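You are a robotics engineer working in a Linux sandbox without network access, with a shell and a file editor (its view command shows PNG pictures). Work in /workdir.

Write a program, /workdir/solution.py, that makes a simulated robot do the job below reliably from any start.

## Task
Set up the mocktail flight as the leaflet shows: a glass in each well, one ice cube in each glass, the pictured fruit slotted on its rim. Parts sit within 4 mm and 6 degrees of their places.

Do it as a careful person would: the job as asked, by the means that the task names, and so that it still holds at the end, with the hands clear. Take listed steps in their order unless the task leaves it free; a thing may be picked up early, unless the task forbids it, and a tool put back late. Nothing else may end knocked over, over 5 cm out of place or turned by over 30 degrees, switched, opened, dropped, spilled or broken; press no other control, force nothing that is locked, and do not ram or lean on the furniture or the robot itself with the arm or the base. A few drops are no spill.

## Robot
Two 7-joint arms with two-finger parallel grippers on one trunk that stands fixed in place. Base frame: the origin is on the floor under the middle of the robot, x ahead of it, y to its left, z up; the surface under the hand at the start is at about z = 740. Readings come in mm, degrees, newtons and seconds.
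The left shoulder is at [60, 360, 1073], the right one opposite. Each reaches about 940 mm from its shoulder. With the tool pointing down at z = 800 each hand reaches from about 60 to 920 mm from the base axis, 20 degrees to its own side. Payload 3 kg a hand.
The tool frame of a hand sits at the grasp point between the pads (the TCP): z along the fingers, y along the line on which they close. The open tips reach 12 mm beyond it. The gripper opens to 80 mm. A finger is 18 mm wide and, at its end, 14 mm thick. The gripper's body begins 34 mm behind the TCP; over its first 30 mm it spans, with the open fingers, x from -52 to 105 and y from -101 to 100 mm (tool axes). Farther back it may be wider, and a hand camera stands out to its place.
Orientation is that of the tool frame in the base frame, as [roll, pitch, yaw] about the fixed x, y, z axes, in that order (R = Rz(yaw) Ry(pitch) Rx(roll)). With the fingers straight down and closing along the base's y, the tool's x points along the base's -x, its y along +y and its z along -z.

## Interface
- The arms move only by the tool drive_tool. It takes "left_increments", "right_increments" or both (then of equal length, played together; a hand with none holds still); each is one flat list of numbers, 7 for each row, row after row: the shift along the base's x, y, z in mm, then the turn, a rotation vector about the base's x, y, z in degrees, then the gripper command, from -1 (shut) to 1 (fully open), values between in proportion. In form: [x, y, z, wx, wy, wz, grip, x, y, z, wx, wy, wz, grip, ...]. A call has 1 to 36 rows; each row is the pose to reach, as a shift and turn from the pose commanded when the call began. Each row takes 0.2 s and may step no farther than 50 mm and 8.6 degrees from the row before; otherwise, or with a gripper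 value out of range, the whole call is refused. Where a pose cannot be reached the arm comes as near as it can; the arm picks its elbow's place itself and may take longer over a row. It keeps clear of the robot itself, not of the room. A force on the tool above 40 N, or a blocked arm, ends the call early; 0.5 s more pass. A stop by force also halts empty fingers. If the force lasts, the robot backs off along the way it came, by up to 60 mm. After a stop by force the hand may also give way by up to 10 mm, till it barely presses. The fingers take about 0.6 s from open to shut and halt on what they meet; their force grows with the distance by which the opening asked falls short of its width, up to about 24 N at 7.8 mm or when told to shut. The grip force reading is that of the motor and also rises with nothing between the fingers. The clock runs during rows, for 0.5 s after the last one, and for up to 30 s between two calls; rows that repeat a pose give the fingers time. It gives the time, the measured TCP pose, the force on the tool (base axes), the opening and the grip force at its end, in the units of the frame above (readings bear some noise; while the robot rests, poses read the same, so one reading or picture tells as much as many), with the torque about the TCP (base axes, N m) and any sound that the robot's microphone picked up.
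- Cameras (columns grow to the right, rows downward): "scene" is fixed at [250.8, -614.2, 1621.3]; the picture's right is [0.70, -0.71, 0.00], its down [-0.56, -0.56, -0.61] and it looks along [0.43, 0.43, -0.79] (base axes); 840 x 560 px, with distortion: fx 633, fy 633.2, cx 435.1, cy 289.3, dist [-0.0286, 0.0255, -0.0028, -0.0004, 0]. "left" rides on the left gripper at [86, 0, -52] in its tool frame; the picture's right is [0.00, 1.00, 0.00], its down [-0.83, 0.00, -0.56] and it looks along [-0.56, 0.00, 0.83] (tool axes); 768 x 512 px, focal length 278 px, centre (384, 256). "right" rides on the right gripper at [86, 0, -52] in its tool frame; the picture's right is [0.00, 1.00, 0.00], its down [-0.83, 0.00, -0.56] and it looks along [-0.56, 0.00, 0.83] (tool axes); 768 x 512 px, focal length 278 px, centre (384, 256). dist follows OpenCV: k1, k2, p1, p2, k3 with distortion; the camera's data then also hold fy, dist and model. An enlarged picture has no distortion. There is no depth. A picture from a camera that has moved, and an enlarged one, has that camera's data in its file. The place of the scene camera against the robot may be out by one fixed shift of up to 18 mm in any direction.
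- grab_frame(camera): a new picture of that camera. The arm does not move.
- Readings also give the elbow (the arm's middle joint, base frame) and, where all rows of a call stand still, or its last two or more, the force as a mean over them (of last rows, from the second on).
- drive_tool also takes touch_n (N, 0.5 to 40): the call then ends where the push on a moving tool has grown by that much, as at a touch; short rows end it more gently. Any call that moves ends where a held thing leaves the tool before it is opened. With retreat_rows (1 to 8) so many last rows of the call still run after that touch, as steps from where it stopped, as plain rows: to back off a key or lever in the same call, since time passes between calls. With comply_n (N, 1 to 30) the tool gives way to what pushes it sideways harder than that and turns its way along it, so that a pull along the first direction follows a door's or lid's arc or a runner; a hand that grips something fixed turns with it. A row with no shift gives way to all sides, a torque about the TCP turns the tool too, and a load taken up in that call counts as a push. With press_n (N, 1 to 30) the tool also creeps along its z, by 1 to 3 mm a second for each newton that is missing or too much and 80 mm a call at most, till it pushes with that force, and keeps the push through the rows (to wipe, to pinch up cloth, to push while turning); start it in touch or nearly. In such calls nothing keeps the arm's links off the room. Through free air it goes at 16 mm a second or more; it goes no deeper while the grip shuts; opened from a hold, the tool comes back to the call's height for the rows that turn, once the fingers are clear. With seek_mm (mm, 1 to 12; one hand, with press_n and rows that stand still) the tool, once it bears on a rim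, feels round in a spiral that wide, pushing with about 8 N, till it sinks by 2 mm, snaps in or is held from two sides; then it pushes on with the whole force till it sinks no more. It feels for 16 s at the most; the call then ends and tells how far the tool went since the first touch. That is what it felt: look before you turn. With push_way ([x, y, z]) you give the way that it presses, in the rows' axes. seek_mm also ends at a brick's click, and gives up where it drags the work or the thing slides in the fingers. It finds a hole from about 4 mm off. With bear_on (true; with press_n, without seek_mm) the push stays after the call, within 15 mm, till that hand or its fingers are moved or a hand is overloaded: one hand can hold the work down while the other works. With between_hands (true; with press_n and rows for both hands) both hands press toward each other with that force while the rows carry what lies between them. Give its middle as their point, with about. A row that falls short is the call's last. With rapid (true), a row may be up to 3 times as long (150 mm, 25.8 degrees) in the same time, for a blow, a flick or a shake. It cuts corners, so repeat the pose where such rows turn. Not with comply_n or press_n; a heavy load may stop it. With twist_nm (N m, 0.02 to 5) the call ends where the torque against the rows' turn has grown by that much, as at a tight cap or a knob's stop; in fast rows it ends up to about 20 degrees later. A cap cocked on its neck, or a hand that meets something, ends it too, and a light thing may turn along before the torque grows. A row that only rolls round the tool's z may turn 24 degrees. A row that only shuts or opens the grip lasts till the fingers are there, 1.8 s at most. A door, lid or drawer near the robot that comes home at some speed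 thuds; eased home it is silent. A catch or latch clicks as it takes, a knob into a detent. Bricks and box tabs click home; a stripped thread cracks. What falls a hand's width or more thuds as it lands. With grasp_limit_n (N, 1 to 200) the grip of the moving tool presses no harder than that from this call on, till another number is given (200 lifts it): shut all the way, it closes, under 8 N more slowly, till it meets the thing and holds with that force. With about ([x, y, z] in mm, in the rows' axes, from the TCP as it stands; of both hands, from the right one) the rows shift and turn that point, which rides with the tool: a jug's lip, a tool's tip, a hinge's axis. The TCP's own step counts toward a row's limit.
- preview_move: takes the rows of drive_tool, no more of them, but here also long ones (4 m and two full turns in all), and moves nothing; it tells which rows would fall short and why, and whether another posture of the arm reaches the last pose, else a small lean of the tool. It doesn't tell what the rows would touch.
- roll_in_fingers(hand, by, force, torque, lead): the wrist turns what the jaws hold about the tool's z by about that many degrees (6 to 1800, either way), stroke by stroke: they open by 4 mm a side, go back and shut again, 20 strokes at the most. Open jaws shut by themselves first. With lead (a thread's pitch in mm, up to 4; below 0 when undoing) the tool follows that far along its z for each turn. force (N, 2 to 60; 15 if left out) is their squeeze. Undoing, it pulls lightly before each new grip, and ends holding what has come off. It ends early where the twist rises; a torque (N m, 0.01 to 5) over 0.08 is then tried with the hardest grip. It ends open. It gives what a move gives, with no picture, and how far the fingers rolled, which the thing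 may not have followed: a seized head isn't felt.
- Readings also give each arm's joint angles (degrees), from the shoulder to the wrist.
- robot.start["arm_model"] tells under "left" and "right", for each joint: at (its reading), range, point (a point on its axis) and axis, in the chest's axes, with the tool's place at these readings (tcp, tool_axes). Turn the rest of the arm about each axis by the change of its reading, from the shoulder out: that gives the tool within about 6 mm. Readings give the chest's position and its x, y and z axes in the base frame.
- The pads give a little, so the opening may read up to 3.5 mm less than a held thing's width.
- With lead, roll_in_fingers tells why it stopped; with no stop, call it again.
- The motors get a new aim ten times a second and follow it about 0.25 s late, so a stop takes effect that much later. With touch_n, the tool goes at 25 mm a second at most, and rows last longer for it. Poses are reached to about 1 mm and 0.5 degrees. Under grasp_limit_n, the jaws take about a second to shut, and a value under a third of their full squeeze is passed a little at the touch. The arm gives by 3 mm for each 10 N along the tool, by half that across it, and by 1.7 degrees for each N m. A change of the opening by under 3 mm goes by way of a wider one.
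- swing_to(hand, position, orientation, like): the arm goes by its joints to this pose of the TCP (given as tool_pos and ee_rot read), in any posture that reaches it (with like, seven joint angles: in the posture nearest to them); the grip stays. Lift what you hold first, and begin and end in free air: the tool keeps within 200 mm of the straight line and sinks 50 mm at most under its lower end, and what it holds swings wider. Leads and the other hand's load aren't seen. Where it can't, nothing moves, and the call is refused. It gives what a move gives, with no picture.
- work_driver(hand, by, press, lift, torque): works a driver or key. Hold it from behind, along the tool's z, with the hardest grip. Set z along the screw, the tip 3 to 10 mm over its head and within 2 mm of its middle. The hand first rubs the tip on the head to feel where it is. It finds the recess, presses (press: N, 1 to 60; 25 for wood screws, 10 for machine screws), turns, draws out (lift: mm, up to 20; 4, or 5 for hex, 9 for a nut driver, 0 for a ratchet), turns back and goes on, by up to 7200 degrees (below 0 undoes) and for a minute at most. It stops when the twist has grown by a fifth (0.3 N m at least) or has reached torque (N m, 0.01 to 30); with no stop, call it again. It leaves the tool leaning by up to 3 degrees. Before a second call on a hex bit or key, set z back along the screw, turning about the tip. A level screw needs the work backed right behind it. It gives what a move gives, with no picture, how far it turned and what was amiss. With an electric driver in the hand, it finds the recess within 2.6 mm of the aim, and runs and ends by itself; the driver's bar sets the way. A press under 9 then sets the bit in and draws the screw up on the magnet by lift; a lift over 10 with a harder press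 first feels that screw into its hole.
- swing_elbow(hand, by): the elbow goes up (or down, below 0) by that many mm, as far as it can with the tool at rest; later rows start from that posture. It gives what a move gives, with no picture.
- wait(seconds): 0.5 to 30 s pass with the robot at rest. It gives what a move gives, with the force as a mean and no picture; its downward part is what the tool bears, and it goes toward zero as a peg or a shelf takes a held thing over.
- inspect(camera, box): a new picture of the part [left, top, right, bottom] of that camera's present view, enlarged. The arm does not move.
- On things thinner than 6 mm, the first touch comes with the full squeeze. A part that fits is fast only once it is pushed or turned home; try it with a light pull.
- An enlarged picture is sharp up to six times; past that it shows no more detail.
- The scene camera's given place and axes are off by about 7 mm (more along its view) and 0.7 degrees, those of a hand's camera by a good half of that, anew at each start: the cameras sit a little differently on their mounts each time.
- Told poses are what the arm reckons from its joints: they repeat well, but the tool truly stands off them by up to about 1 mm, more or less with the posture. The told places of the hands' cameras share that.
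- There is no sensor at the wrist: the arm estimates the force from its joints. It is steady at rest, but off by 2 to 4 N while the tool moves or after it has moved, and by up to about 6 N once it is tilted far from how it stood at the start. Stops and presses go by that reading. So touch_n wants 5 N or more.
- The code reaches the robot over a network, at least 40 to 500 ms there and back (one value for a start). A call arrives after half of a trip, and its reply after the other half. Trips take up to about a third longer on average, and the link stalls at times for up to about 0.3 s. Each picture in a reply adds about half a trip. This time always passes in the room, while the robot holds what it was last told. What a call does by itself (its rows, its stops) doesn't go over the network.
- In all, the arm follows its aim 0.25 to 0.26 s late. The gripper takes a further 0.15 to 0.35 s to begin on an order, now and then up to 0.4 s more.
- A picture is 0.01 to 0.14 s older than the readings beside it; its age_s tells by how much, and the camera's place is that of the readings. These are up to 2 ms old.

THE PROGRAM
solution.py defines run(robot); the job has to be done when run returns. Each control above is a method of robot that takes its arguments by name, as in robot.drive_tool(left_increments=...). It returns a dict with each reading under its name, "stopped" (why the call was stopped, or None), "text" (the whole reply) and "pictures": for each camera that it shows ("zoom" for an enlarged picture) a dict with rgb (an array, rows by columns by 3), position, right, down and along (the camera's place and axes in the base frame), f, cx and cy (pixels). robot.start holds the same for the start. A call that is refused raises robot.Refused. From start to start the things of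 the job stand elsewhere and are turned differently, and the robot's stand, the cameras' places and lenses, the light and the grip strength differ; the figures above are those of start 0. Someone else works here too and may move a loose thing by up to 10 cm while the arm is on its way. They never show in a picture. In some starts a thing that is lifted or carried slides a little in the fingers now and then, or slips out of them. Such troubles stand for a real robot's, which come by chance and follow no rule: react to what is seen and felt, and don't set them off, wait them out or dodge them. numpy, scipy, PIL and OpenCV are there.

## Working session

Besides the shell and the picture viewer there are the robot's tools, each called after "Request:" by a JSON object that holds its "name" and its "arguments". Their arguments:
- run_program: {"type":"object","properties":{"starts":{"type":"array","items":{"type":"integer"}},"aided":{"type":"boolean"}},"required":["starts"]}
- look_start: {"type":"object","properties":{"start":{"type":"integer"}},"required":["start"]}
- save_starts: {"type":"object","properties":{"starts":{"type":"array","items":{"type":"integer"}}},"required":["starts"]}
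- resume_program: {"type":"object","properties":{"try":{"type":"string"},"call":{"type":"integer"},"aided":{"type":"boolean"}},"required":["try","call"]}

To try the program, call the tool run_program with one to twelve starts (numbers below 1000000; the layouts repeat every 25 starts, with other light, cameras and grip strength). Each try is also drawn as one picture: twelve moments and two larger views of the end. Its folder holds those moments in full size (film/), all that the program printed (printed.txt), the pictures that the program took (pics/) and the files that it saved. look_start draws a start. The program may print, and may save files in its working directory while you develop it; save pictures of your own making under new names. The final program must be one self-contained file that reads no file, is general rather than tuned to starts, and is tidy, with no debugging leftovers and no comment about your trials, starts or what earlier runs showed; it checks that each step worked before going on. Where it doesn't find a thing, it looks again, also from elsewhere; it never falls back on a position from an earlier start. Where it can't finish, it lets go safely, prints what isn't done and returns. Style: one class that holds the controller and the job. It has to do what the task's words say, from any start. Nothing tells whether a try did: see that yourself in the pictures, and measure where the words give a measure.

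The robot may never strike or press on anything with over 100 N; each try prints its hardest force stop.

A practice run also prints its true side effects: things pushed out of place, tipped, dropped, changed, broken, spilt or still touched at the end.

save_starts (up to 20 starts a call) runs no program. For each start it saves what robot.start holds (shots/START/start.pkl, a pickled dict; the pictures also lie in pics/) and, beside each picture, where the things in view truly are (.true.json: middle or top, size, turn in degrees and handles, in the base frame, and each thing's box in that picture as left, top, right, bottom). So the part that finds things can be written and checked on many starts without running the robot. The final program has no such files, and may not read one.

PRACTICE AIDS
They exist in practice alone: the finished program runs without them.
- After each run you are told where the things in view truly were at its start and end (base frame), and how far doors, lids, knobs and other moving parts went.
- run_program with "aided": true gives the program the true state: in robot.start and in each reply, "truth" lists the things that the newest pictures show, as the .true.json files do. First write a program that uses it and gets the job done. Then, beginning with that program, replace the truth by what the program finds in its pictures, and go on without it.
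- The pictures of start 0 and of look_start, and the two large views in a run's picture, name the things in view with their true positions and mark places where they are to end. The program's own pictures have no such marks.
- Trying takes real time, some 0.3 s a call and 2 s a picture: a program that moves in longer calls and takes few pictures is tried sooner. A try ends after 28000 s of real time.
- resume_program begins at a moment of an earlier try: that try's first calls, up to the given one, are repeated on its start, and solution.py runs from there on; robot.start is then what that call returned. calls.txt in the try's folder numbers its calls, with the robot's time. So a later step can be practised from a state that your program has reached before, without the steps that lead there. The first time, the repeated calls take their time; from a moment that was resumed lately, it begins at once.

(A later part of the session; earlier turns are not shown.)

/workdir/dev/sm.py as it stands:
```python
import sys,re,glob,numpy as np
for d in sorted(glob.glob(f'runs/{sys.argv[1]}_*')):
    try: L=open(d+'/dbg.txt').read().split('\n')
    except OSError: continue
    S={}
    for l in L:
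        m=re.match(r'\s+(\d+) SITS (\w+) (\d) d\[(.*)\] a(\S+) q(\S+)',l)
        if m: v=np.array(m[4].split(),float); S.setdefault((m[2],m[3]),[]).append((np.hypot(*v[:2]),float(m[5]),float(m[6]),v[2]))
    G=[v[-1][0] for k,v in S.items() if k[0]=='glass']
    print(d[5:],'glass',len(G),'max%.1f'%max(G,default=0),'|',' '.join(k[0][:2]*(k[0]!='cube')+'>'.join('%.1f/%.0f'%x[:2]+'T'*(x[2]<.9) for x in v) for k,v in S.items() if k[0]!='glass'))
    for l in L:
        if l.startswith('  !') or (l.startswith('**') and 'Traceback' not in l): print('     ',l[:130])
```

Request:
{"name": "run_program", "arguments": {"starts": [26,27,28,29,30,31,33,34,35,36,37,39], "aided": true}}

```text
start 26: the program ran to its end; ended at 953 s after 435 calls; force stops 0; side effects: none; picture: runs/012_start26/film.png
truly, at the start (base frame, mm): flight board middle [848.0, 88.0, 750.0], turned -99.0 degrees; tasting glass middle [548.0, 75.0, 777.0], turned 140.0 degrees; small ice cube middle [783.0, -521.0, 750.0], turned -63.0 degrees; lime wheel middle [672.0, -155.0, 785.0], turned -88.0 degrees; tasting glass middle [632.0, 0.0, 777.0], turned -87.0 degrees; small ice cube middle [544.0, -261.0, 750.0], turned -115.0 degrees; watermelon wedge middle [600.0, -158.0, 782.0], turned -88.0 degrees; tasting glass middle [594.0, 441.0, 777.0], turned -81.0 degrees; small ice cube middle [629.0, -587.0, 750.0], turned -98.0 degrees; lemon wheel middle [679.0, -325.0, 785.0], turned -88.0 degrees; tasting glass middle [690.0, 147.0, 777.0], turned 42.0 degrees; small ice cube middle [746.0, -366.0, 750.0], turned 139.0 degrees; kiwi slice middle [604.0, -243.0, 785.0], turned -88.0 degrees; tasting glass middle [685.0, 257.0, 777.0], turned -161.0 degrees; small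 ice cube middle [749.0, -314.0, 750.0], turned 45.0 degrees; orange wheel middle [607.0, -328.0, 785.0], turned -88.0 degrees
truly, at the end (base frame, mm): flight board middle [848.0, 88.0, 750.0], turned -99.0 degrees; tasting glass middle [881.0, 179.0, 789.0], turned 170.0 degrees; lime wheel middle [672.0, -155.0, 785.0], turned -88.0 degrees; tasting glass middle [824.0, -170.0, 789.0], turned -105.0 degrees; watermelon wedge middle [874.0, 149.0, 839.0], turned -123.0 degrees; tasting glass middle [867.0, 92.0, 789.0], turned -93.0 degrees; lemon wheel middle [679.0, -325.0, 785.0], turned -88.0 degrees; tasting glass middle [839.0, -82.0, 789.0], turned 25.0 degrees; kiwi slice middle [604.0, -243.0, 785.0], turned -88.0 degrees; tasting glass middle [896.0, 265.0, 789.0], turned -161.0 degrees; orange wheel middle [607.0, -328.0, 785.0], turned -88.0 degrees; tasting glass middle [854.0, 4.0, 789.0], turned -60.0 degrees; pineapple wedge middle [676.0, -240.0, 782.0], turned -88.0 degrees; ice plate middle [650.0, -455.0, 746.0], turned 0.0 degrees; garnish holder middle [640.0, -241.0, 764.0], turned -88.0 degrees
glass for well 5: the glass is not where it was
cube for well 6: no hand has room and reach for it
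watermelon for well 2: it slipped out of the fingers
watermelon for well 2: none is to be seen
watermelon for well 2: none is to be seen
watermelon for well 2: none is to be seen
Traceback (most recent call last):
  File "solution.py", line 1404, in run
    f.build()
    ~~~~~~~^^
  File "solution.py", line 1306, in build
    self.attempt(f"{kind} for well {index + 1}", self.serve, kind, index)
    ~~~~~~~~~~~~^^^^^^^^^^^^^^^^^^^^^^^^^^^^^^^^^^^^^^^^^^^^^^^^^^^^^^^^^
  File "solution.py", line 1222, in attempt
    self.recover()
    ~~~~~~~~~~~~^^
  File "solution.py", line 1394, in recover
    if s.troubles > s.CAP: raise KeyError("too many troubles")
                           ^^^^^^^^^^^^^^^^^^^^^^^^^^^^^^^^^^^
KeyError: 'too many troubles'

start 27: the program ran to its end; ended at 870 s after 404 calls; force stops 0; side effects: none; picture: runs/012_start27/film.png
truly, at the start (base frame, mm): flight board middle [809.0, 46.0, 750.0], turned -92.0 degrees; tasting glass middle [679.0, 63.0, 777.0], turned -172.0 degrees; small ice cube middle [859.0, -440.0, 750.0], turned 107.0 degrees; lime wheel middle [663.0, -45.0, 785.0], turned -95.0 degrees; tasting glass middle [608.0, 163.0, 777.0], turned 14.0 degrees; small ice cube middle [582.0, -488.0, 750.0], turned 92.0 degrees; watermelon wedge middle [591.0, -39.0, 782.0], turned -95.0 degrees; tasting glass middle [563.0, 359.0, 777.0], turned 108.0 degrees; small ice cube middle [690.0, -530.0, 750.0], turned 58.0 degrees; lemon wheel middle [650.0, -215.0, 785.0], turned -95.0 degrees; tasting glass middle [826.0, 470.0, 777.0], turned -162.0 degrees; small ice cube middle [582.0, -398.0, 754.0], turned 49.0 degrees; kiwi slice middle [585.0, -124.0, 785.0], turned -95.0 degrees; tasting glass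 middle [590.0, 250.0, 777.0], turned -156.0 degrees; small ice cube middle [528.0, -302.0, 750.0], turned 109.0 degrees; orange wheel middle [578.0, -209.0, 785.0], turned -95.0 degrees
truly, at the end (base frame, mm): flight board middle [809.0, 46.0, 750.0], turned -92.0 degrees; tasting glass middle [818.0, -212.0, 789.0], turned 164.0 degrees; small ice cube middle [823.0, -123.0, 773.0], turned 178.0 degrees; lime wheel middle [834.0, 204.0, 824.0], turned -92.0 degrees; tasting glass middle [825.0, -36.0, 789.0], turned -10.0 degrees; watermelon wedge middle [830.0, 117.0, 821.0], turned -92.0 degrees; tasting glass middle [835.0, 228.0, 789.0], turned 71.0 degrees; lemon wheel middle [829.0, 30.0, 824.0], turned -89.0 degrees; tasting glass middle [828.0, 54.0, 789.0], turned 168.0 degrees; small ice cube middle [820.0, -211.0, 773.0], turned 88.0 degrees; kiwi slice middle [824.0, -60.0, 824.0], turned -93.0 degrees; tasting glass middle [822.0, -124.0, 789.0], turned 168.0 degrees; orange wheel middle [823.0, -148.0, 824.0], turned -90.0 degrees; tasting glass middle [831.0, 141.0, 789.0], turned 79.0 degrees; pineapple wedge middle [817.0, -236.0, 821.0], turned -91.0 degrees; ice plate middle [650.0, -355.0, 746.0], turned 0.0 degrees
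glass for well 2: the glass is not where it was

start 28: the program ran to its end; ended at 1004 s after 473 calls; force stops 0; side effects: none; picture: runs/012_start28/film.png
truly, at the start (base frame, mm): flight board middle [870.0, 143.0, 750.0], turned -83.0 degrees; tasting glass middle [722.0, 409.0, 777.0], turned -91.0 degrees; small ice cube middle [636.0, 69.0, 750.0], turned -92.0 degrees; lime wheel middle [721.0, -5.0, 785.0], turned -90.0 degrees; tasting glass middle [636.0, 403.0, 777.0], turned -72.0 degrees; small ice cube middle [587.0, -373.0, 750.0], turned 19.0 degrees; watermelon wedge middle [649.0, -5.0, 782.0], turned -90.0 degrees; tasting glass middle [614.0, 138.0, 777.0], turned -8.0 degrees; small ice cube middle [593.0, -160.0, 750.0], turned -11.0 degrees; lemon wheel middle [721.0, -175.0, 785.0], turned -90.0 degrees; tasting glass middle [701.0, 313.0, 777.0], turned -18.0 degrees; small ice cube middle [803.0, -234.0, 750.0], turned 66.0 degrees; kiwi slice middle [649.0, -90.0, 785.0], turned -90.0 degrees; tasting glass middle [709.0, 101.0, 777.0], turned 43.0 degrees; small ice cube middle [912.0, -258.0, 750.0], turned -11.0 degrees; orange wheel middle [649.0, -175.0, 785.0], turned -90.0 degrees
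truly, at the end (base frame, mm): flight board middle [842.0, 144.0, 750.0], turned -81.0 degrees; tasting glass middle [831.0, 328.0, 789.0], turned -99.0 degrees; small ice cube middle [846.0, 241.0, 773.0], turned -81.0 degrees; lime wheel middle [835.0, 305.0, 824.0], turned -82.0 degrees; tasting glass middle [859.0, 154.0, 789.0], turned -90.0 degrees; watermelon wedge middle [849.0, 217.0, 821.0], turned -81.0 degrees; tasting glass middle [886.0, -21.0, 789.0], turned -14.0 degrees; lemon wheel middle [864.0, 131.0, 824.0], turned -81.0 degrees; tasting glass middle [845.0, 241.0, 789.0], turned -24.0 degrees; small ice cube middle [900.0, -107.0, 773.0], turned -171.0 degrees; kiwi slice middle [876.0, 43.0, 824.0], turned -81.0 degrees; tasting glass middle [899.0, -108.0, 789.0], turned 49.0 degrees; orange wheel middle [891.0, -44.0, 824.0], turned -81.0 degrees; tasting glass middle [872.0, 67.0, 789.0], turned 104.0 degrees; small ice cube middle [886.0, -22.0, 773.0], turned 9.0 degrees; pineapple wedge middle [902.0, -132.0, 821.0], turned -82.0 degrees

start 29: the program ran to its end; ended at 792 s after 420 calls; force stops 0; side effects: none; picture: runs/012_start29/film.png
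truly, at the start (base frame, mm): flight board middle [866.0, -115.0, 750.0], turned 85.0 degrees; tasting glass middle [662.0, 18.0, 777.0], turned 157.0 degrees; small ice cube middle [618.0, -524.0, 750.0], turned -163.0 degrees; lime wheel middle [700.0, -92.0, 785.0], turned -91.0 degrees; tasting glass middle [698.0, 442.0, 777.0], turned -136.0 degrees; small ice cube middle [559.0, -192.0, 750.0], turned 6.0 degrees; watermelon wedge middle [628.0, -90.0, 782.0], turned -91.0 degrees; tasting glass middle [734.0, 270.0, 777.0], turned 91.0 degrees; small ice cube middle [630.0, -450.0, 754.0], turned -105.0 degrees; lemon wheel middle [695.0, -262.0, 785.0], turned -91.0 degrees; tasting glass middle [579.0, 17.0, 777.0], turned 30.0 degrees; small ice cube middle [596.0, -360.0, 754.0], turned 20.0 degrees; kiwi slice middle [626.0, -175.0, 785.0], turned -91.0 degrees; tasting glass middle [623.0, 337.0, 777.0], turned -160.0 degrees; small ice cube middle [854.0, -545.0, 750.0], turned -24.0 degrees; orange wheel middle [623.0, -260.0, 785.0], turned -91.0 degrees
truly, at the end (base frame, mm): flight board middle [866.0, -115.0, 750.0], turned 85.0 degrees; tasting glass middle [828.0, -294.0, 789.0], turned 129.0 degrees; lime wheel middle [831.0, -271.0, 824.0], turned -95.0 degrees; tasting glass middle [871.0, 145.0, 789.0], turned -159.0 degrees; small ice cube middle [872.0, 144.0, 773.0], turned -6.0 degrees; watermelon wedge middle [839.0, -182.0, 821.0], turned -95.0 degrees; tasting glass middle [854.0, -31.0, 789.0], turned 56.0 degrees; lemon wheel middle [848.0, -95.0, 824.0], turned -97.0 degrees; tasting glass middle [846.0, -119.0, 789.0], turned 7.0 degrees; kiwi slice middle [857.0, -7.0, 824.0], turned -95.0 degrees; tasting glass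 middle [862.0, 56.0, 789.0], turned -166.0 degrees; small ice cube middle [862.0, 56.0, 773.0], turned -6.0 degrees; orange wheel middle [865.0, 81.0, 824.0], turned -96.0 degrees; tasting glass middle [837.0, -206.0, 789.0], turned 48.0 degrees; pineapple wedge middle [873.0, 168.0, 821.0], turned -95.0 degrees; ice plate middle [665.0, -408.0, 746.0], turned -4.0 degrees
glass for well 6: the glass is not where it was

start 30: the program ran to its end; ended at 784 s after 422 calls; force stops 0; side effects: none; picture: runs/012_start30/film.png
truly, at the start (base frame, mm): flight board middle [800.0, -13.0, 750.0], turned -90.0 degrees; tasting glass middle [756.0, 378.0, 777.0], turned -64.0 degrees; small ice cube middle [569.0, -509.0, 750.0], turned -53.0 degrees; lime wheel middle [692.0, -124.0, 785.0], turned -91.0 degrees; tasting glass middle [647.0, 391.0, 777.0], turned -66.0 degrees; small ice cube middle [599.0, -579.0, 750.0], turned -62.0 degrees; watermelon wedge middle [620.0, -122.0, 782.0], turned -91.0 degrees; tasting glass middle [641.0, 475.0, 777.0], turned -174.0 degrees; small ice cube middle [793.0, -430.0, 750.0], turned -137.0 degrees; lemon wheel middle [689.0, -294.0, 785.0], turned -91.0 degrees; tasting glass middle [592.0, 216.0, 777.0], turned -37.0 degrees; small ice cube middle [547.0, -353.0, 750.0], turned 132.0 degrees; kiwi slice middle [618.0, -207.0, 785.0], turned -91.0 degrees; tasting glass middle [663.0, -40.0, 777.0], turned 175.0 degrees; small ice cube middle [934.0, -395.0, 750.0], turned 156.0 degrees; orange wheel middle [617.0, -292.0, 785.0], turned -91.0 degrees
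truly, at the end (base frame, mm): flight board middle [800.0, -13.0, 750.0], turned -90.0 degrees; tasting glass middle [819.0, 171.0, 789.0], turned -117.0 degrees; tasting glass middle [819.0, -95.0, 789.0], turned -62.0 degrees; tasting glass middle [818.0, -270.0, 789.0], turned 157.0 degrees; small ice cube middle [819.0, -270.0, 773.0], turned 180.0 degrees; orange wheel middle [821.0, -206.0, 824.0], turned -90.0 degrees; tasting glass middle [819.0, -182.0, 789.0], turned 98.0 degrees; small ice cube middle [821.0, -185.0, 774.0], turned 176.0 degrees; pineapple wedge middle [819.0, -294.0, 821.0], turned -90.0 degrees; ice plate middle [658.0, -413.0, 746.0], turned -3.0 degrees; garnish holder middle [654.0, -208.0, 764.0], turned -91.0 degrees
glass for well 1: the glass is not where it was

start 31: the program ran to its end; ended at 681 s after 350 calls; force stops 0; side effects: none; picture: runs/012_start31/film.png
truly, at the start (base frame, mm): flight board middle [838.0, -46.0, 750.0], turned 91.0 degrees; tasting glass middle [671.0, 318.0, 777.0], turned -100.0 degrees; small ice cube middle [551.0, -138.0, 750.0], turned 32.0 degrees; lime wheel middle [682.0, -106.0, 785.0], turned -89.0 degrees; tasting glass middle [788.0, 334.0, 777.0], turned -139.0 degrees; small ice cube middle [641.0, -468.0, 754.0], turned 41.0 degrees; watermelon wedge middle [610.0, -108.0, 782.0], turned -89.0 degrees; tasting glass middle [573.0, 231.0, 777.0], turned 19.0 degrees; small ice cube middle [745.0, -281.0, 750.0], turned -173.0 degrees; lemon wheel middle [687.0, -276.0, 785.0], turned -89.0 degrees; tasting glass middle [659.0, 78.0, 777.0], turned -27.0 degrees; small ice cube middle [574.0, -397.0, 754.0], turned -34.0 degrees; kiwi slice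 middle [613.0, -193.0, 785.0], turned -89.0 degrees; tasting glass middle [704.0, -11.0, 777.0], turned -51.0 degrees; small ice cube middle [582.0, -521.0, 750.0], turned -133.0 degrees; orange wheel middle [615.0, -278.0, 785.0], turned -89.0 degrees
truly, at the end (base frame, mm): flight board middle [838.0, -46.0, 750.0], turned 91.0 degrees; tasting glass middle [814.0, 124.0, 789.0], turned -113.0 degrees; small ice cube middle [814.0, 124.0, 773.0], turned 1.0 degrees; lime wheel middle [822.0, -205.0, 824.0], turned -89.0 degrees; tasting glass middle [816.0, 36.0, 789.0], turned -157.0 degrees; tasting glass middle [817.0, -53.0, 789.0], turned -11.0 degrees; tasting glass middle [821.0, -229.0, 789.0], turned -59.0 degrees; tasting glass middle [819.0, -141.0, 789.0], turned -63.0 degrees; orange wheel middle [815.0, 148.0, 824.0], turned -89.0 degrees; tasting glass middle [813.0, 210.0, 789.0], turned 74.0 degrees; small ice cube middle [813.0, 209.0, 773.0], turned 0.0 degrees; pineapple wedge middle [813.0, 234.0, 821.0], turned -88.0 degrees; ice plate middle [653.0, -423.0, 746.0], turned 13.0 degrees; garnish holder middle [649.0, -192.0, 764.0], turned -89.0 degrees

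start 33: the program ran to its end; ended at 988 s after 412 calls; force stops 0; side effects: none; picture: runs/012_start33/film.png
truly, at the start (base frame, mm): flight board middle [841.0, -23.0, 750.0], turned 101.0 degrees; tasting glass middle [663.0, 33.0, 777.0], turned -113.0 degrees; small ice cube middle [540.0, -462.0, 750.0], turned 20.0 degrees; lime wheel middle [660.0, -188.0, 785.0], turned -94.0 degrees; tasting glass middle [560.0, 181.0, 777.0], turned 177.0 degrees; small ice cube middle [796.0, -414.0, 750.0], turned -143.0 degrees; watermelon wedge middle [589.0, -183.0, 782.0], turned -94.0 degrees; tasting glass middle [665.0, 274.0, 777.0], turned 10.0 degrees; small ice cube middle [679.0, -544.0, 754.0], turned 53.0 degrees; lemon wheel middle [650.0, -357.0, 785.0], turned -94.0 degrees; tasting glass middle [601.0, -67.0, 777.0], turned 96.0 degrees; small ice cube middle [778.0, -501.0, 750.0], turned -42.0 degrees; kiwi slice middle [583.0, -268.0, 785.0], turned -94.0 degrees; tasting glass middle [663.0, 137.0, 777.0], turned 155.0 degrees; small ice cube middle [523.0, -308.0, 750.0], turned 92.0 degrees; orange wheel middle [578.0, -353.0, 785.0], turned -94.0 degrees
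truly, at the end (base frame, mm): flight board middle [841.0, -23.0, 750.0], turned 101.0 degrees; tasting glass middle [840.0, -120.0, 789.0], turned -131.0 degrees; lime wheel middle [855.0, -182.0, 824.0], turned -78.0 degrees; tasting glass middle [788.0, 141.0, 789.0], turned 159.0 degrees; small ice cube middle [788.0, 141.0, 773.0], turned -79.0 degrees; watermelon wedge middle [836.0, -96.0, 821.0], turned -79.0 degrees; tasting glass middle [805.0, 53.0, 789.0], turned -2.0 degrees; lemon wheel middle [819.0, -9.0, 824.0], turned -79.0 degrees; tasting glass middle [823.0, -33.0, 789.0], turned 91.0 degrees; kiwi slice middle [802.0, 77.0, 824.0], turned -81.0 degrees; tasting glass middle [857.0, -205.0, 789.0], turned 124.0 degrees; small ice cube middle [772.0, 227.0, 773.0], turned 101.0 degrees; orange wheel middle [786.0, 165.0, 824.0], turned -80.0 degrees; tasting glass middle [772.0, 227.0, 789.0], turned -148.0 degrees; pineapple wedge middle [768.0, 250.0, 821.0], turned -79.0 degrees; ice plate middle [650.0, -505.0, 746.0], turned 0.0 degrees
glass for well 5: none is to be seen
cube for well 5: the cube is not where it was

start 34: the program ran to its end; ended at 936 s after 490 calls; force stops 0; side effects: none; picture: runs/012_start34/film.png
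truly, at the start (base frame, mm): flight board middle [847.0, 96.0, 750.0], turned -81.0 degrees; tasting glass middle [593.0, 166.0, 777.0], turned 73.0 degrees; small ice cube middle [866.0, -518.0, 750.0], turned 142.0 degrees; lime wheel middle [681.0, -119.0, 785.0], turned -92.0 degrees; tasting glass middle [699.0, 267.0, 777.0], turned 5.0 degrees; small ice cube middle [644.0, -538.0, 750.0], turned 44.0 degrees; watermelon wedge middle [609.0, -116.0, 782.0], turned -92.0 degrees; tasting glass middle [654.0, 346.0, 777.0], turned 174.0 degrees; small ice cube middle [540.0, -532.0, 750.0], turned 135.0 degrees; lemon wheel middle [674.0, -289.0, 785.0], turned -92.0 degrees; tasting glass middle [578.0, 77.0, 777.0], turned -93.0 degrees; small ice cube middle [844.0, -336.0, 750.0], turned -2.0 degrees; kiwi slice middle [605.0, -201.0, 785.0], turned -92.0 degrees; tasting glass middle [650.0, -7.0, 777.0], turned -167.0 degrees; small ice cube middle [592.0, -537.0, 750.0], turned -54.0 degrees; orange wheel middle [602.0, -286.0, 785.0], turned -92.0 degrees
truly, at the end (base frame, mm): flight board middle [833.0, 97.0, 750.0], turned -80.0 degrees; tasting glass middle [895.0, -155.0, 789.0], turned 67.0 degrees; lime wheel middle [826.0, 258.0, 824.0], turned -80.0 degrees; tasting glass middle [851.0, 107.0, 789.0], turned -1.0 degrees; small ice cube middle [820.0, 281.0, 773.0], turned -80.0 degrees; watermelon wedge middle [840.0, 171.0, 821.0], turned -80.0 degrees; tasting glass middle [835.0, 194.0, 789.0], turned 163.0 degrees; tasting glass middle [821.0, 281.0, 789.0], turned -76.0 degrees; small ice cube middle [880.0, -68.0, 773.0], turned 8.0 degrees; tasting glass middle [881.0, -67.0, 789.0], turned -162.0 degrees; orange wheel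 middle [885.0, -90.0, 824.0], turned -80.0 degrees; small ice cube middle [895.0, -154.0, 773.0], turned -80.0 degrees; pineapple wedge middle [899.0, -179.0, 821.0], turned -80.0 degrees; ice plate middle [650.0, -405.0, 746.0], turned 0.0 degrees; garnish holder middle [641.0, -202.0, 764.0], turned -92.0 degrees
kiwi for well 4: none is to be seen

start 35: the program ran to its end; ended at 1021 s after 520 calls; force stops 0; side effects: none; picture: runs/012_start35/film.png
truly, at the start (base frame, mm): flight board middle [894.0, 150.0, 750.0], turned -89.0 degrees; tasting glass middle [665.0, 420.0, 777.0], turned -11.0 degrees; small ice cube middle [667.0, 58.0, 750.0], turned 132.0 degrees; lime wheel middle [721.0, -5.0, 785.0], turned -90.0 degrees; tasting glass middle [763.0, 204.0, 777.0], turned -66.0 degrees; small ice cube middle [594.0, -106.0, 750.0], turned 104.0 degrees; watermelon wedge middle [649.0, -5.0, 782.0], turned -90.0 degrees; tasting glass middle [772.0, 635.0, 777.0], turned -155.0 degrees; small ice cube middle [820.0, -361.0, 750.0], turned 38.0 degrees; lemon wheel middle [721.0, -175.0, 785.0], turned -90.0 degrees; tasting glass middle [749.0, 116.0, 777.0], turned 27.0 degrees; small ice cube middle [652.0, -432.0, 750.0], turned 4.0 degrees; kiwi slice middle [649.0, -90.0, 785.0], turned -90.0 degrees; tasting glass middle [660.0, 122.0, 777.0], turned -85.0 degrees; small ice cube middle [583.0, -322.0, 750.0], turned 169.0 degrees; orange wheel middle [649.0, -175.0, 785.0], turned -90.0 degrees
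truly, at the end (base frame, mm): flight board middle [855.0, 150.0, 750.0], turned -87.0 degrees; tasting glass middle [866.0, 333.0, 789.0], turned -17.0 degrees; small ice cube middle [879.0, 69.0, 773.0], turned -177.0 degrees; lime wheel middle [868.0, 309.0, 824.0], turned -87.0 degrees; tasting glass middle [878.0, 69.0, 789.0], turned -85.0 degrees; small ice cube middle [866.0, 333.0, 773.0], turned 92.0 degrees; watermelon wedge middle [871.0, 223.0, 821.0], turned -88.0 degrees; tasting glass middle [869.0, 246.0, 789.0], turned 157.0 degrees; small ice cube middle [885.0, -19.0, 773.0], turned 93.0 degrees; lemon wheel middle [876.0, 134.0, 824.0], turned -87.0 degrees; tasting glass middle [883.0, -19.0, 789.0], turned 3.0 degrees; kiwi slice middle [879.0, 45.0, 824.0], turned -87.0 degrees; tasting glass middle [885.0, -107.0, 789.0], turned -69.0 degrees; orange wheel middle [885.0, -43.0, 824.0], turned -87.0 degrees; tasting glass middle [873.0, 158.0, 789.0], turned 177.0 degrees; small ice cube middle [884.0, -103.0, 774.0], turned -79.0 degrees
cube for well 3: the cube is not where it was

start 36: the program ran to its end; ended at 905 s after 442 calls; force stops 0; side effects: none; picture: runs/012_start36/film.png
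truly, at the start (base frame, mm): flight board middle [840.0, -9.0, 750.0], turned -82.0 degrees; tasting glass middle [556.0, 66.0, 777.0], turned 40.0 degrees; small ice cube middle [813.0, -369.0, 750.0], turned -104.0 degrees; lime wheel middle [640.0, -155.0, 785.0], turned -81.0 degrees; tasting glass middle [605.0, -42.0, 777.0], turned -166.0 degrees; small ice cube middle [528.0, -506.0, 750.0], turned -20.0 degrees; watermelon wedge middle [569.0, -167.0, 782.0], turned -81.0 degrees; tasting glass middle [667.0, 231.0, 777.0], turned -72.0 degrees; small ice cube middle [602.0, -413.0, 754.0], turned -100.0 degrees; lemon wheel middle [668.0, -323.0, 785.0], turned -81.0 degrees; tasting glass middle [579.0, 273.0, 777.0], turned 119.0 degrees; small ice cube middle [650.0, -452.0, 754.0], turned -72.0 degrees; kiwi slice middle [583.0, -251.0, 785.0], turned -81.0 degrees; tasting glass middle [669.0, 105.0, 777.0], turned -111.0 degrees; small ice cube middle [694.0, -595.0, 750.0], turned 159.0 degrees; orange wheel middle [597.0, -335.0, 785.0], turned -81.0 degrees
truly, at the end (base frame, mm): flight board middle [840.0, -9.0, 750.0], turned -82.0 degrees; tasting glass middle [882.0, -174.0, 789.0], turned 16.0 degrees; lime wheel middle [839.0, 149.0, 824.0], turned -81.0 degrees; tasting glass middle [845.0, 88.0, 789.0], turned -148.0 degrees; small ice cube middle [882.0, -175.0, 773.0], turned -172.0 degrees; tasting glass middle [870.0, -88.0, 789.0], turned -96.0 degrees; small ice cube middle [895.0, -261.0, 773.0], turned 8.0 degrees; tasting glass middle [833.0, 172.0, 789.0], turned 89.0 degrees; tasting glass middle [894.0, -261.0, 789.0], turned -141.0 degrees; orange wheel middle [886.0, -198.0, 824.0], turned -81.0 degrees; tasting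 glass middle [857.0, -1.0, 789.0], turned 105.0 degrees; pineapple wedge middle [898.0, -285.0, 821.0], turned -82.0 degrees; ice plate middle [650.0, -455.0, 746.0], turned 0.0 degrees; garnish holder middle [618.0, -245.0, 764.0], turned -81.0 degrees

start 37: the program ran to its end; ended at 832 s after 432 calls; force stops 0; side effects: none; picture: runs/012_start37/film.png
truly, at the start (base frame, mm): flight board middle [846.0, 17.0, 750.0], turned -86.0 degrees; tasting glass middle [689.0, 202.0, 777.0], turned -121.0 degrees; small ice cube middle [546.0, -254.0, 750.0], turned 178.0 degrees; lime wheel middle [684.0, -189.0, 785.0], turned -87.0 degrees; tasting glass middle [561.0, 293.0, 777.0], turned -179.0 degrees; small ice cube middle [895.0, -421.0, 750.0], turned -20.0 degrees; watermelon wedge middle [612.0, -192.0, 782.0], turned -87.0 degrees; tasting glass middle [669.0, 37.0, 777.0], turned -4.0 degrees; small ice cube middle [841.0, -464.0, 750.0], turned 177.0 degrees; lemon wheel middle [692.0, -359.0, 785.0], turned -87.0 degrees; tasting glass middle [643.0, -84.0, 777.0], turned 49.0 degrees; small ice cube middle [635.0, -675.0, 750.0], turned -156.0 degrees; kiwi slice middle [616.0, -277.0, 785.0], turned -87.0 degrees; tasting glass middle [616.0, 114.0, 777.0], turned -92.0 degrees; small ice cube middle [786.0, -590.0, 750.0], turned 119.0 degrees; orange wheel middle [620.0, -362.0, 785.0], turned -87.0 degrees
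truly, at the end (base frame, mm): flight board middle [846.0, 17.0, 750.0], turned -86.0 degrees; tasting glass middle [865.0, 26.0, 789.0], turned -126.0 degrees; tasting glass middle [858.0, 113.0, 789.0], turned 139.0 degrees; small ice cube middle [875.0, -151.0, 773.0], turned 4.0 degrees; tasting glass middle [875.0, -151.0, 789.0], turned -22.0 degrees; tasting glass middle [870.0, -63.0, 789.0], turned 55.0 degrees; kiwi slice middle [873.0, -87.0, 824.0], turned -86.0 degrees; tasting glass middle [882.0, -237.0, 789.0], turned -122.0 degrees; small ice cube middle [882.0, -237.0, 773.0], turned -176.0 degrees; orange wheel middle [879.0, -174.0, 824.0], turned -85.0 degrees; tasting glass middle [853.0, 201.0, 789.0], turned 43.0 degrees; pineapple wedge middle [884.0, -261.0, 821.0], turned -86.0 degrees; ice plate middle [650.0, -505.0, 746.0], turned 0.0 degrees; garnish holder middle [652.0, -276.0, 764.0], turned -87.0 degrees
cube for well 3: it slipped out of the fingers

start 39: the program ran to its end; ended at 817 s after 354 calls; force stops 0; side effects: none; picture: runs/012_start39/film.png
truly, at the start (base frame, mm): flight board middle [833.0, -67.0, 750.0], turned -90.0 degrees; tasting glass middle [570.0, -27.0, 777.0], turned 110.0 degrees; small ice cube middle [705.0, -514.0, 754.0], turned 60.0 degrees; lime wheel middle [685.0, -177.0, 785.0], turned -92.0 degrees; tasting glass middle [662.0, 201.0, 777.0], turned 104.0 degrees; small ice cube middle [902.0, -493.0, 750.0], turned -134.0 degrees; watermelon wedge middle [613.0, -175.0, 782.0], turned -92.0 degrees; tasting glass middle [683.0, 79.0, 777.0], turned -179.0 degrees; small ice cube middle [529.0, -324.0, 750.0], turned -144.0 degrees; lemon wheel middle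 [679.0, -347.0, 785.0], turned -92.0 degrees; tasting glass middle [693.0, -55.0, 777.0], turned 57.0 degrees; small ice cube middle [526.0, -539.0, 750.0], turned -172.0 degrees; kiwi slice middle [610.0, -260.0, 785.0], turned -92.0 degrees; tasting glass middle [782.0, 294.0, 777.0], turned 129.0 degrees; small ice cube middle [844.0, -462.0, 750.0], turned -3.0 degrees; orange wheel middle [607.0, -344.0, 785.0], turned -92.0 degrees
truly, at the end (base frame, mm): flight board middle [833.0, -67.0, 750.0], turned -90.0 degrees; tasting glass middle [851.0, -237.0, 789.0], turned 86.0 degrees; small ice cube middle [851.0, -325.0, 773.0], turned -89.0 degrees; lime wheel middle [852.0, 92.0, 824.0], turned -87.0 degrees; tasting glass middle [852.0, -61.0, 789.0], turned 86.0 degrees; small ice cube middle [852.0, -146.0, 773.0], turned -89.0 degrees; watermelon wedge middle [852.0, 5.0, 821.0], turned -90.0 degrees; tasting glass middle [852.0, -323.0, 789.0], turned 152.0 degrees; small ice cube middle [851.0, 115.0, 773.0], turned -90.0 degrees; lemon wheel middle [853.0, -85.0, 824.0], turned -88.0 degrees; tasting glass middle [851.0, -149.0, 789.0], turned 45.0 degrees; small ice cube middle [851.0, -61.0, 773.0], turned 1.0 degrees; kiwi slice middle [851.0, -173.0, 824.0], turned -89.0 degrees; tasting glass middle [851.0, 29.0, 789.0], turned 112.0 degrees; small ice cube middle [852.0, 29.0, 773.0], turned 0.0 degrees; orange wheel middle [852.0, -261.0, 824.0], turned -89.0 degrees
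```

```bash
cd /workdir; python3 dev/sm.py 012; wc -l dev/p*.py
```

```text
012_start26 glass 6 max1.4 | 0.5/0 1.1/0 0.4/0 3.1/23>3.1/0 0.4/-0 0.3/0
      ** glass for well 5: the glass is not where it was
      ** cube for well 6: no hand has room and reach for it
        !374 left [876.2, 153.8, 888.9] w46.4 stopped in row 20 (left hand): the held thing left the tool; the commanded pose is now the
      ** watermelon for well 2: it slipped out of the fingers
      ** watermelon for well 2: none is to be seen
      ** watermelon for well 2: none is to be seen
      ** watermelon for well 2: none is to be seen
012_start27 glass 6 max1.6 | 0.4/-1 0.5/0 0.4/0 1.3/-0 1.5/-0 1.8/-0 wa0.4/-0 le1.9/-3 li2.1/-6>0.3/-0 or1.8/-2 ki0.1/1 pi0.6/-0
      ** glass for well 2: the glass is not where it was
012_start28 glass 6 max1.5 | 0.9/-0 0.4/-0 0.4/-0 0.1/-0 1.0/-0 0.5/-0 wa0.5/0 li1.3/-5>0.6/1 le2.2/-0 or1.8/-0 ki0.4/-5>0.2/0 pi0.8/0
012_start29 glass 6 max1.6 | 0.5/0 0.4/0 1.9/-3 1.3/0 3.4/0 3.4/1 wa0.9/-0 le0.6/1 li2.4/-0>0.6/-0 or1.0/0 ki1.6/7>0.2/-0 pi0.1/-0
      ** glass for well 6: the glass is not where it was
        !359 left [622.9, -259.7, 792.0] w53.8 stopped in row 3 (left hand): the held thing left the tool; the commanded pose is now the
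012_start30 glass 6 max1.6 | 3.5/-32>3.6/-0 0.9/-0 2.0/1 0.6/-0 3.3/28T>3.7/-5T>3.8/2T 0.8/0 wa1.5/-0 le1.8/1 li1.8/-1 or2.2/-0 ki0.9/-1 pi0.7/0
      ** glass for well 1: the glass is not where it was
012_start31 glass 6 max1.4 | 0.8/0 0.8/0 0.1/-0 0.3/-0 0.4/-0 0.5/-0 wa0.4/-0 li1.5/0 le0.8/0 ki1.0/2 or1.4/0 pi0.3/-0
012_start33 glass 6 max1.5 | 0.4/0 0.7/0 0.4/-0 0.2/0 1.4/0 0.4/-0 wa0.8/0 le1.0/1 li1.6/-0 or1.9/1 ki1.1/2 pi0.6/0
      ** glass for well 5: none is to be seen
      ** cube for well 5: the cube is not where it was
012_start34 glass 6 max1.3 | 0.8/-0 0.3/0 0.2/0 3.6/0 1.6/2 0.8/0 wa0.8/0 le1.7/-4 li1.5/-0 ki0.7/-1 or2.4/-0>0.4/-0 pi0.7/-0
      ** kiwi for well 4: none is to be seen
012_start35 glass 6 max1.7 | 0.3/0 2.3/-18T>2.5/0T 0.6/0 1.2/-0 1.7/-18>1.7/0 4.7/10T>4.7/0T wa0.5/0 li1.3/-0 le2.1/-0 ki0.4/0 or1.5/0 pi1.0/-0
      ** cube for well 3: the cube is not where it was
012_start36 glass 6 max1.8 | 0.5/1 0.5/0 2.0/38>2.1/0 0.8/-0 0.1/-0 0.6/-0 wa0.5/0 li2.2/-0 le2.0/0 ki0.5/-0 or1.4/-0 pi1.1/-0
012_start37 glass 6 max1.9 | 0.3/1 0.6/-0 4.4/-4>4.6/0 0.5/0 0.1/-0 0.5/-0 wa0.7/0 li1.5/-0 le1.0/-3 ki1.1/0 or2.3/-1 pi0.6/0
        !193 right [635.0, -674.5, 797.2] w0.0 stopped in row 5 (right hand): the held thing left the tool; the commanded pose is now th
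      ** cube for well 3: it slipped out of the fingers
012_start39 glass 6 max1.7 | 0.7/-0 0.5/0 0.5/-0 2.1/-0 0.4/0 1.9/-0 wa0.7/-0 le1.9/-2 li1.0/-3 or1.2/-1 ki0.4/-1 pi0.4/0
  141 dev/p0_head.py
  126 dev/p1_move.py
  467 dev/p2_see.py
  252 dev/p3_plan.py
  327 dev/p4_job.py
 1313 total
```

```bash
cd /workdir; cat dev/p0_head.py dev/p1_move.py
```

```text
"""Sets up the mocktail flight: glasses into the wells, an ice cube into each, fruit onto the rims.

Lengths are in mm and angles in degrees, in the base frame. The hands work leaning
forward with their cameras on top, which lets them reach the wells and see straight down.
"""
from itertools import product
from types import SimpleNamespace as Record

import cv2
import numpy as np
from scipy.ndimage import gaussian_filter1d, maximum_filter
from scipy.spatial.transform import Rotation

UP = np.array([0.0, 0.0, 1.0])
SIDE = {"right": -1, "left": 1}

# The arms.
SHOULDER = np.array([60.0, 360.0, 1073.0])
UPPER_ARM, FOREARM, FOREARM_KINK = 326.6, 392.8, 12.1
HAND_LENGTH, WRIST_OFFSET, WRIST_RADIUS, CAMERA_PLACE = 207.0, 88.0, 60.0, np.array([86.0, 0.0, -52.0])
TILTS = (0, 6, 12, 18, 24, 29, 34, 38, 42)
# The hands look from these (x, y, heading and tilt), and wait at the last.
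STATIONS = ((770, 420, 14, 34), (760, 120, -8, 34), (650, 140, -10, 20), (680, 460, 18, 18))
RELAY_COST = 4.0  # of setting a part down on its way, against tight or strained grips

# The table and what stands on it. The board's x runs away from its handle, the rack's along its fins.
TABLE = 740.0
MAP_X, MAP_Y, MAP_CELL = (440, 1120), (-860, 860), 2.0
BOARD_HALF, HANDLE_HALF, BOARD_TOP = (270.0, 58.0), (37.5, 17.0), TABLE + 20
WELL_PITCH, WELL_Y, WELL_RADIUS, WELL_FLOOR, PICTURE_Y = 88.0, 19.0, 23.1, TABLE + 12, -27.0
RACK_HALF, RACK_TOP, FIN_TOP, FIN_YS, FIN_HALF = (60.0, 120.0), TABLE + 8, TABLE + 48, (85, 0, -85), 55.0
TRAY_HALF, TRAY_FLOOR, TRAY_TOP = (90.0, 62.0), TABLE + 4, TABLE + 14

# The parts. A glass's origin is the middle of its rim, a cube's its middle, and a
# fruit's the end of its slot, with x square to its faces and the slot opening downward.
GLASS_HEIGHT, GLASS_RADIUS, GLASS_DEPTH, RIM_RADII = 75.0, 25.5, 64.0, (23.15, 25.4)
CUBE_HALF, CUBE_ROUNDING = np.array([11.0, 11.0, 10.0]), 3.0
FRUIT_HALF_THICKNESS, FRUIT_SEAT = 4.0, 23.4
FRUITS = {  # in the order of their pictures, from the board's handle on; colours as hue, saturation and value
    "lime": Record(radius=23.0, wedge=False, peel=(105, 0.58, 0.58), flesh=(72, 0.48, 0.55)),
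    "watermelon": Record(radius=25.5, wedge=True, peel=(123, 0.36, 0.50), flesh=(3, 0.64, 0.58)),
    "lemon": Record(radius=25.0, wedge=False, peel=(51, 0.80, 0.87), flesh=(50, 0.52, 0.65)),
    "kiwi": Record(radius=22.0, wedge=False, peel=(28, 0.43, 0.55), flesh=(86, 0.63, 0.48)),
    "orange": Record(radius=28.0, wedge=False, peel=(30, 0.75, 0.92), flesh=(30, 0.70, 0.72)),
    "pineapple": Record(radius=25.5, wedge=True, peel=(39, 0.52, 0.50), flesh=(44, 0.60, 0.64)),
}
GRIP_FORCE, FRUIT_GRIP_FORCE = {"glass": 12, "cube": 7, "kiwi": 3}, 5
AIMED_FIT, ASKED_FIT = (2.3, 3.5), (4.0, 6.0)  # how far off its place a part may sit, and how far turned
FRUIT_STEPS = (("lime", "watermelon", "lemon"), ("kiwi", "orange", "pineapple"))

# How the colour changes from outside a curve to inside it.
ANY, LIGHTER, DARKER, WARMER = (0, 0, 0), (0.58, 0.58, 0.58), (-0.58, -0.58, -0.58), (0.7, 0, -0.7)


def turn(vector):
    return Rotation.from_rotvec(vector, degrees=True).as_matrix()


def turn_vector(matrix):
    return Rotation.from_matrix(matrix).as_rotvec(degrees=True)


def yawed(angle):
    return turn(UP * angle)


def yaw_of(rot):
    """Heading of a frame, from its y axis, which stays level when the frame leans forward."""
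    return np.degrees(np.arctan2(-rot[0, 1], rot[1, 1]))


def lean_of(rot):
    return np.degrees(np.arccos(np.clip(rot[2, 2], -1, 1)))


def wrap(angle, period):
    return (angle + period / 2) % period - period / 2


def tool_rot(heading, tilt):
    """Fingers down, leaning toward the heading by tilt, closing on a level line."""
    return yawed(heading) @ turn([0, -tilt, 0]) @ turn([180, 0, 0])


def at_height(point, z):
    return np.array([point[0], point[1], z], float)


def apart(a, b):
    return float(np.hypot(a[0] - b[0], a[1] - b[1]))


def unit(vectors):
    return vectors / (np.linalg.norm(vectors, axis=-1, keepdims=True) + 1e-9)


def lattice(*axes):
    return np.array(list(product(*axes)), float)


def thing_at(kind, pos, yaw=0.0):
    return Record(kind=kind, pos=np.array(pos, float), rot=yawed(yaw), quality=0.0, well=None)


def to_world(frame, points):
    return np.asarray(points, float) @ frame.rot.T + frame.pos


def to_local(frame, points):
    return (np.asarray(points, float) - frame.pos) @ frame.rot


def placed_in(frame, thing):
    return Record(kind=thing.kind, pos=to_world(frame, thing.pos), rot=frame.rot @ thing.rot)


def seen_from(frame, thing):
    return Record(kind=thing.kind, pos=to_local(frame, thing.pos), rot=frame.rot.T @ thing.rot)


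def circle(centre, radius, count=32):
    angles = np.arange(count) * 2 * np.pi / count
    return np.array(centre, float) + radius * np.stack([np.cos(angles), np.sin(angles), 0 * angles], 1)


def curve(corners, tint, spacing=2.5, closed=True):
    """Rows of point, tangent and tint along a polyline that has its inside to the left, as seen."""
    corners = np.asarray(corners, float)
    ends = np.roll(corners, -1, 0) if closed else corners[1:]
    rows = []
    for a, b in zip(corners, ends):
        count = max(1, round(np.linalg.norm(b - a) / spacing))
        rows += [[*(a + (b - a) * (k + 0.5) / count), *unit(b - a), *tint] for k in range(count)]
    return np.array(rows)


def sample(image, pixels):
    pixels = np.asarray(pixels, np.float32)
    return cv2.remap(image, pixels[..., 0], pixels[..., 1], cv2.INTER_LINEAR, borderMode=cv2.BORDER_REPLICATE)



class FlightBuilder:
    """The controller of the two arms, and the job. A step that doesn't work out raises RuntimeError."""

    def __init__(self, robot):
        self.robot, self.state = robot, robot.start
        self.aim = {hand: self.tool(hand) for hand in SIDE}
        self.opening = {hand: 80.0 for hand in SIDE}
        self.held = {hand: None for hand in SIDE}  # in the tool's frame
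        self.way_back = {}  # where each hand took its load from, and with which grip
        self.mount = {hand: self.mount_of(hand, robot.start["pictures"][hand]) for hand in SIDE}
        self.camera_fix = {hand: np.zeros(6) for hand in SIDE}
        self.body = self.body_points()
        self.board = self.rack = self.tray = self.leaflet = self.table = None
        self.rounds, self.troubled = 0, False
        self.loose = []  # parts that wait
        self.placed = set()  # kind and well of the parts that are in their places

    # ---------------------------------------------------------------- moving

    def tool(self, hand):
        return Record(pos=np.array(self.state[hand + "_tool_pos"], float),
                      rot=Rotation.from_euler("xyz", self.state[hand + "_ee_rot"], degrees=True).as_matrix())

    def mount_of(self, hand, picture):
        axes = np.array([picture["right"], picture["down"], picture["along"]], float)
        return Record(pos=CAMERA_PLACE, rot=self.tool(hand).rot.T @ axes.T, f=picture["f"],
                      size=np.array(np.shape(picture["rgb"])[1::-1], float))

    @staticmethod
    def winding(hand, rot):
        """The heading, counted so that the wrist can go from any value to any other."""
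        return 70 * SIDE[hand] + wrap(yaw_of(rot) + 180 - 70 * SIDE[hand], 360)

    def line(self, hand, start, end, step):
        """One pose for each row on the straight way between two poses."""
        swing = self.winding(hand, end.rot) - self.winding(hand, start.rot)
        rest = turn_vector(yawed(-swing) @ end.rot @ start.rot.T)
        count = 1 + int(max(np.linalg.norm(end.pos - start.pos) / step, np.hypot(swing, np.linalg.norm(rest)) / 4.8))
        return [Record(pos=start.pos + share * (end.pos - start.pos),
                       rot=yawed(share * swing) @ turn(share * rest) @ start.rot)
                for share in np.arange(1, count + 1) / count]

    def drive(self, paths, **options):
        """Plays each hand's poses, and tells whether it got to their end."""
        for first in range(0, max(map(len, paths.values())), 36):
            rows = {}
            for hand, path in paths.items():
                aim, part = self.aim[hand], path[first:first + 36]
                grip = self.opening[hand] / 40 - 1
                rows[hand + "_increments"] = [float(value) for pose in part for value in
                                              (*(pose.pos - aim.pos), *turn_vector(pose.rot @ aim.rot.T), grip)]
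                self.aim[hand] = part[-1]
            self.state = self.robot.drive_tool(**rows, **options)
            arrived = not self.state["stopped"]
            for hand in paths:
                aim, tool = self.aim[hand], self.tool(hand)
                shift, twist = tool.pos - aim.pos, turn_vector(tool.rot @ aim.rot.T)
                arrived &= np.linalg.norm(shift) < 6 and np.linalg.norm(twist) < 4
                self.aim[hand] = Record(pos=aim.pos + 0.3 * shift, rot=turn(0.3 * twist) @ aim.rot) if arrived else tool
                if self.held[hand] and "left the tool" in str(self.state["stopped"]):
                    self.held[hand] = None
                    raise RuntimeError("it slipped out of the fingers")
            if not arrived:
                return False
        return True

    def try_move(self, hand, pos, rot=None, step=30, **options):
        end = Record(pos=np.array(pos, float), rot=self.aim[hand].rot if rot is None else rot)
        return self.drive({hand: self.line(hand, self.aim[hand], end, step)}, **options)

    def move(self, hand, pos, rot=None, step=30, **options):
        if not self.try_move(hand, pos, rot, step, **options):
            raise RuntimeError(f"the {hand} hand did not get there ({self.state['stopped'] or 'out of reach'})")

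    def home_in(self, hand, pos, rot, point, heights):
        """Sinks through these heights over a pose, steering by the readings so that a point of the tool keeps over its aim."""
        self.move(hand, pos + heights[0] * UP, rot, step=5)
        for height in heights[1:]:
            aim, tool = self.aim[hand], self.tool(hand)
            miss = pos + rot @ point - to_world(tool, point)
            self.move(hand, at_height(aim.pos + 0.8 * miss, pos[2] + height), rot, step=1)

    def travel(self, hand, pos, rot):
        """Goes up clear of everything, across, and down to the pose."""
        start, height = self.aim[hand], self.cruise(hand)
        stops = [start, Record(pos=at_height(start.pos, max(height, start.pos[2])), rot=start.rot),
                 Record(pos=at_height(pos, max(height, pos[2])), rot=rot), Record(pos=np.array(pos, float), rot=rot)]
        steps = (18, 30 if self.held[hand] else 45, 22)
        path = [pose for a, b, step in zip(stops, stops[1:], steps) for pose in (*self.line(hand, a, b, step), b)]
        if not self.drive({hand: path}) and (self.state["stopped"] or apart(self.aim[hand].pos, pos) > 20
                                             or not self.try_move(hand, pos, rot, step=5)):
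            raise RuntimeError(f"the {hand} hand did not get there ({self.state['stopped'] or 'out of reach'})")

    def cruise(self, hand):
        """The height at which the tool and its load pass over all that stands on the table."""
        top = WELL_FLOOR + GLASS_HEIGHT + (25 if any(kind in FRUITS for kind, _ in self.placed) else 0)
        held = self.held[hand]
        hang = -(to_world(held, self.corners(held.kind)) @ self.aim[hand].rot[2]).min() if held else 0
        return top + max(hang, 15) + 14

    def set_opening(self, hand, opening, rows=2, **options):
        self.opening[hand] = min(opening, 80.0)
        self.drive({hand: [self.aim[hand]] * rows}, **options)
        return self.state[hand + "_grip_width"]

    @staticmethod
    def station(hand, x, y, heading, tilt):
        return np.array([x, y * SIDE[hand], TABLE + 230]), tool_rot(heading * SIDE[hand], tilt)

    def swing_home(self, hand):
        """Takes the arm by its joints to its working posture: elbow up, camera on top."""
        pos, rot = self.station(hand, *STATIONS[-1])
        angles = Rotation.from_matrix(rot).as_euler("xyz", degrees=True)
        self.state = self.robot.swing_to(hand=hand, position=pos.tolist(), orientation=angles.tolist(),
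                                         like=[-10, 15, 0, 130, 0, 20, -180])
        self.aim[hand] = self.tool(hand)

    def park(self, hand):
        pos, rot = self.station(hand, *STATIONS[-1])
        if np.linalg.norm(self.aim[hand].pos - pos) > 10:
            self.travel(hand, pos, rot)

    def make_way_for(self, hand):
        self.park("left" if hand == "right" else "right")
```

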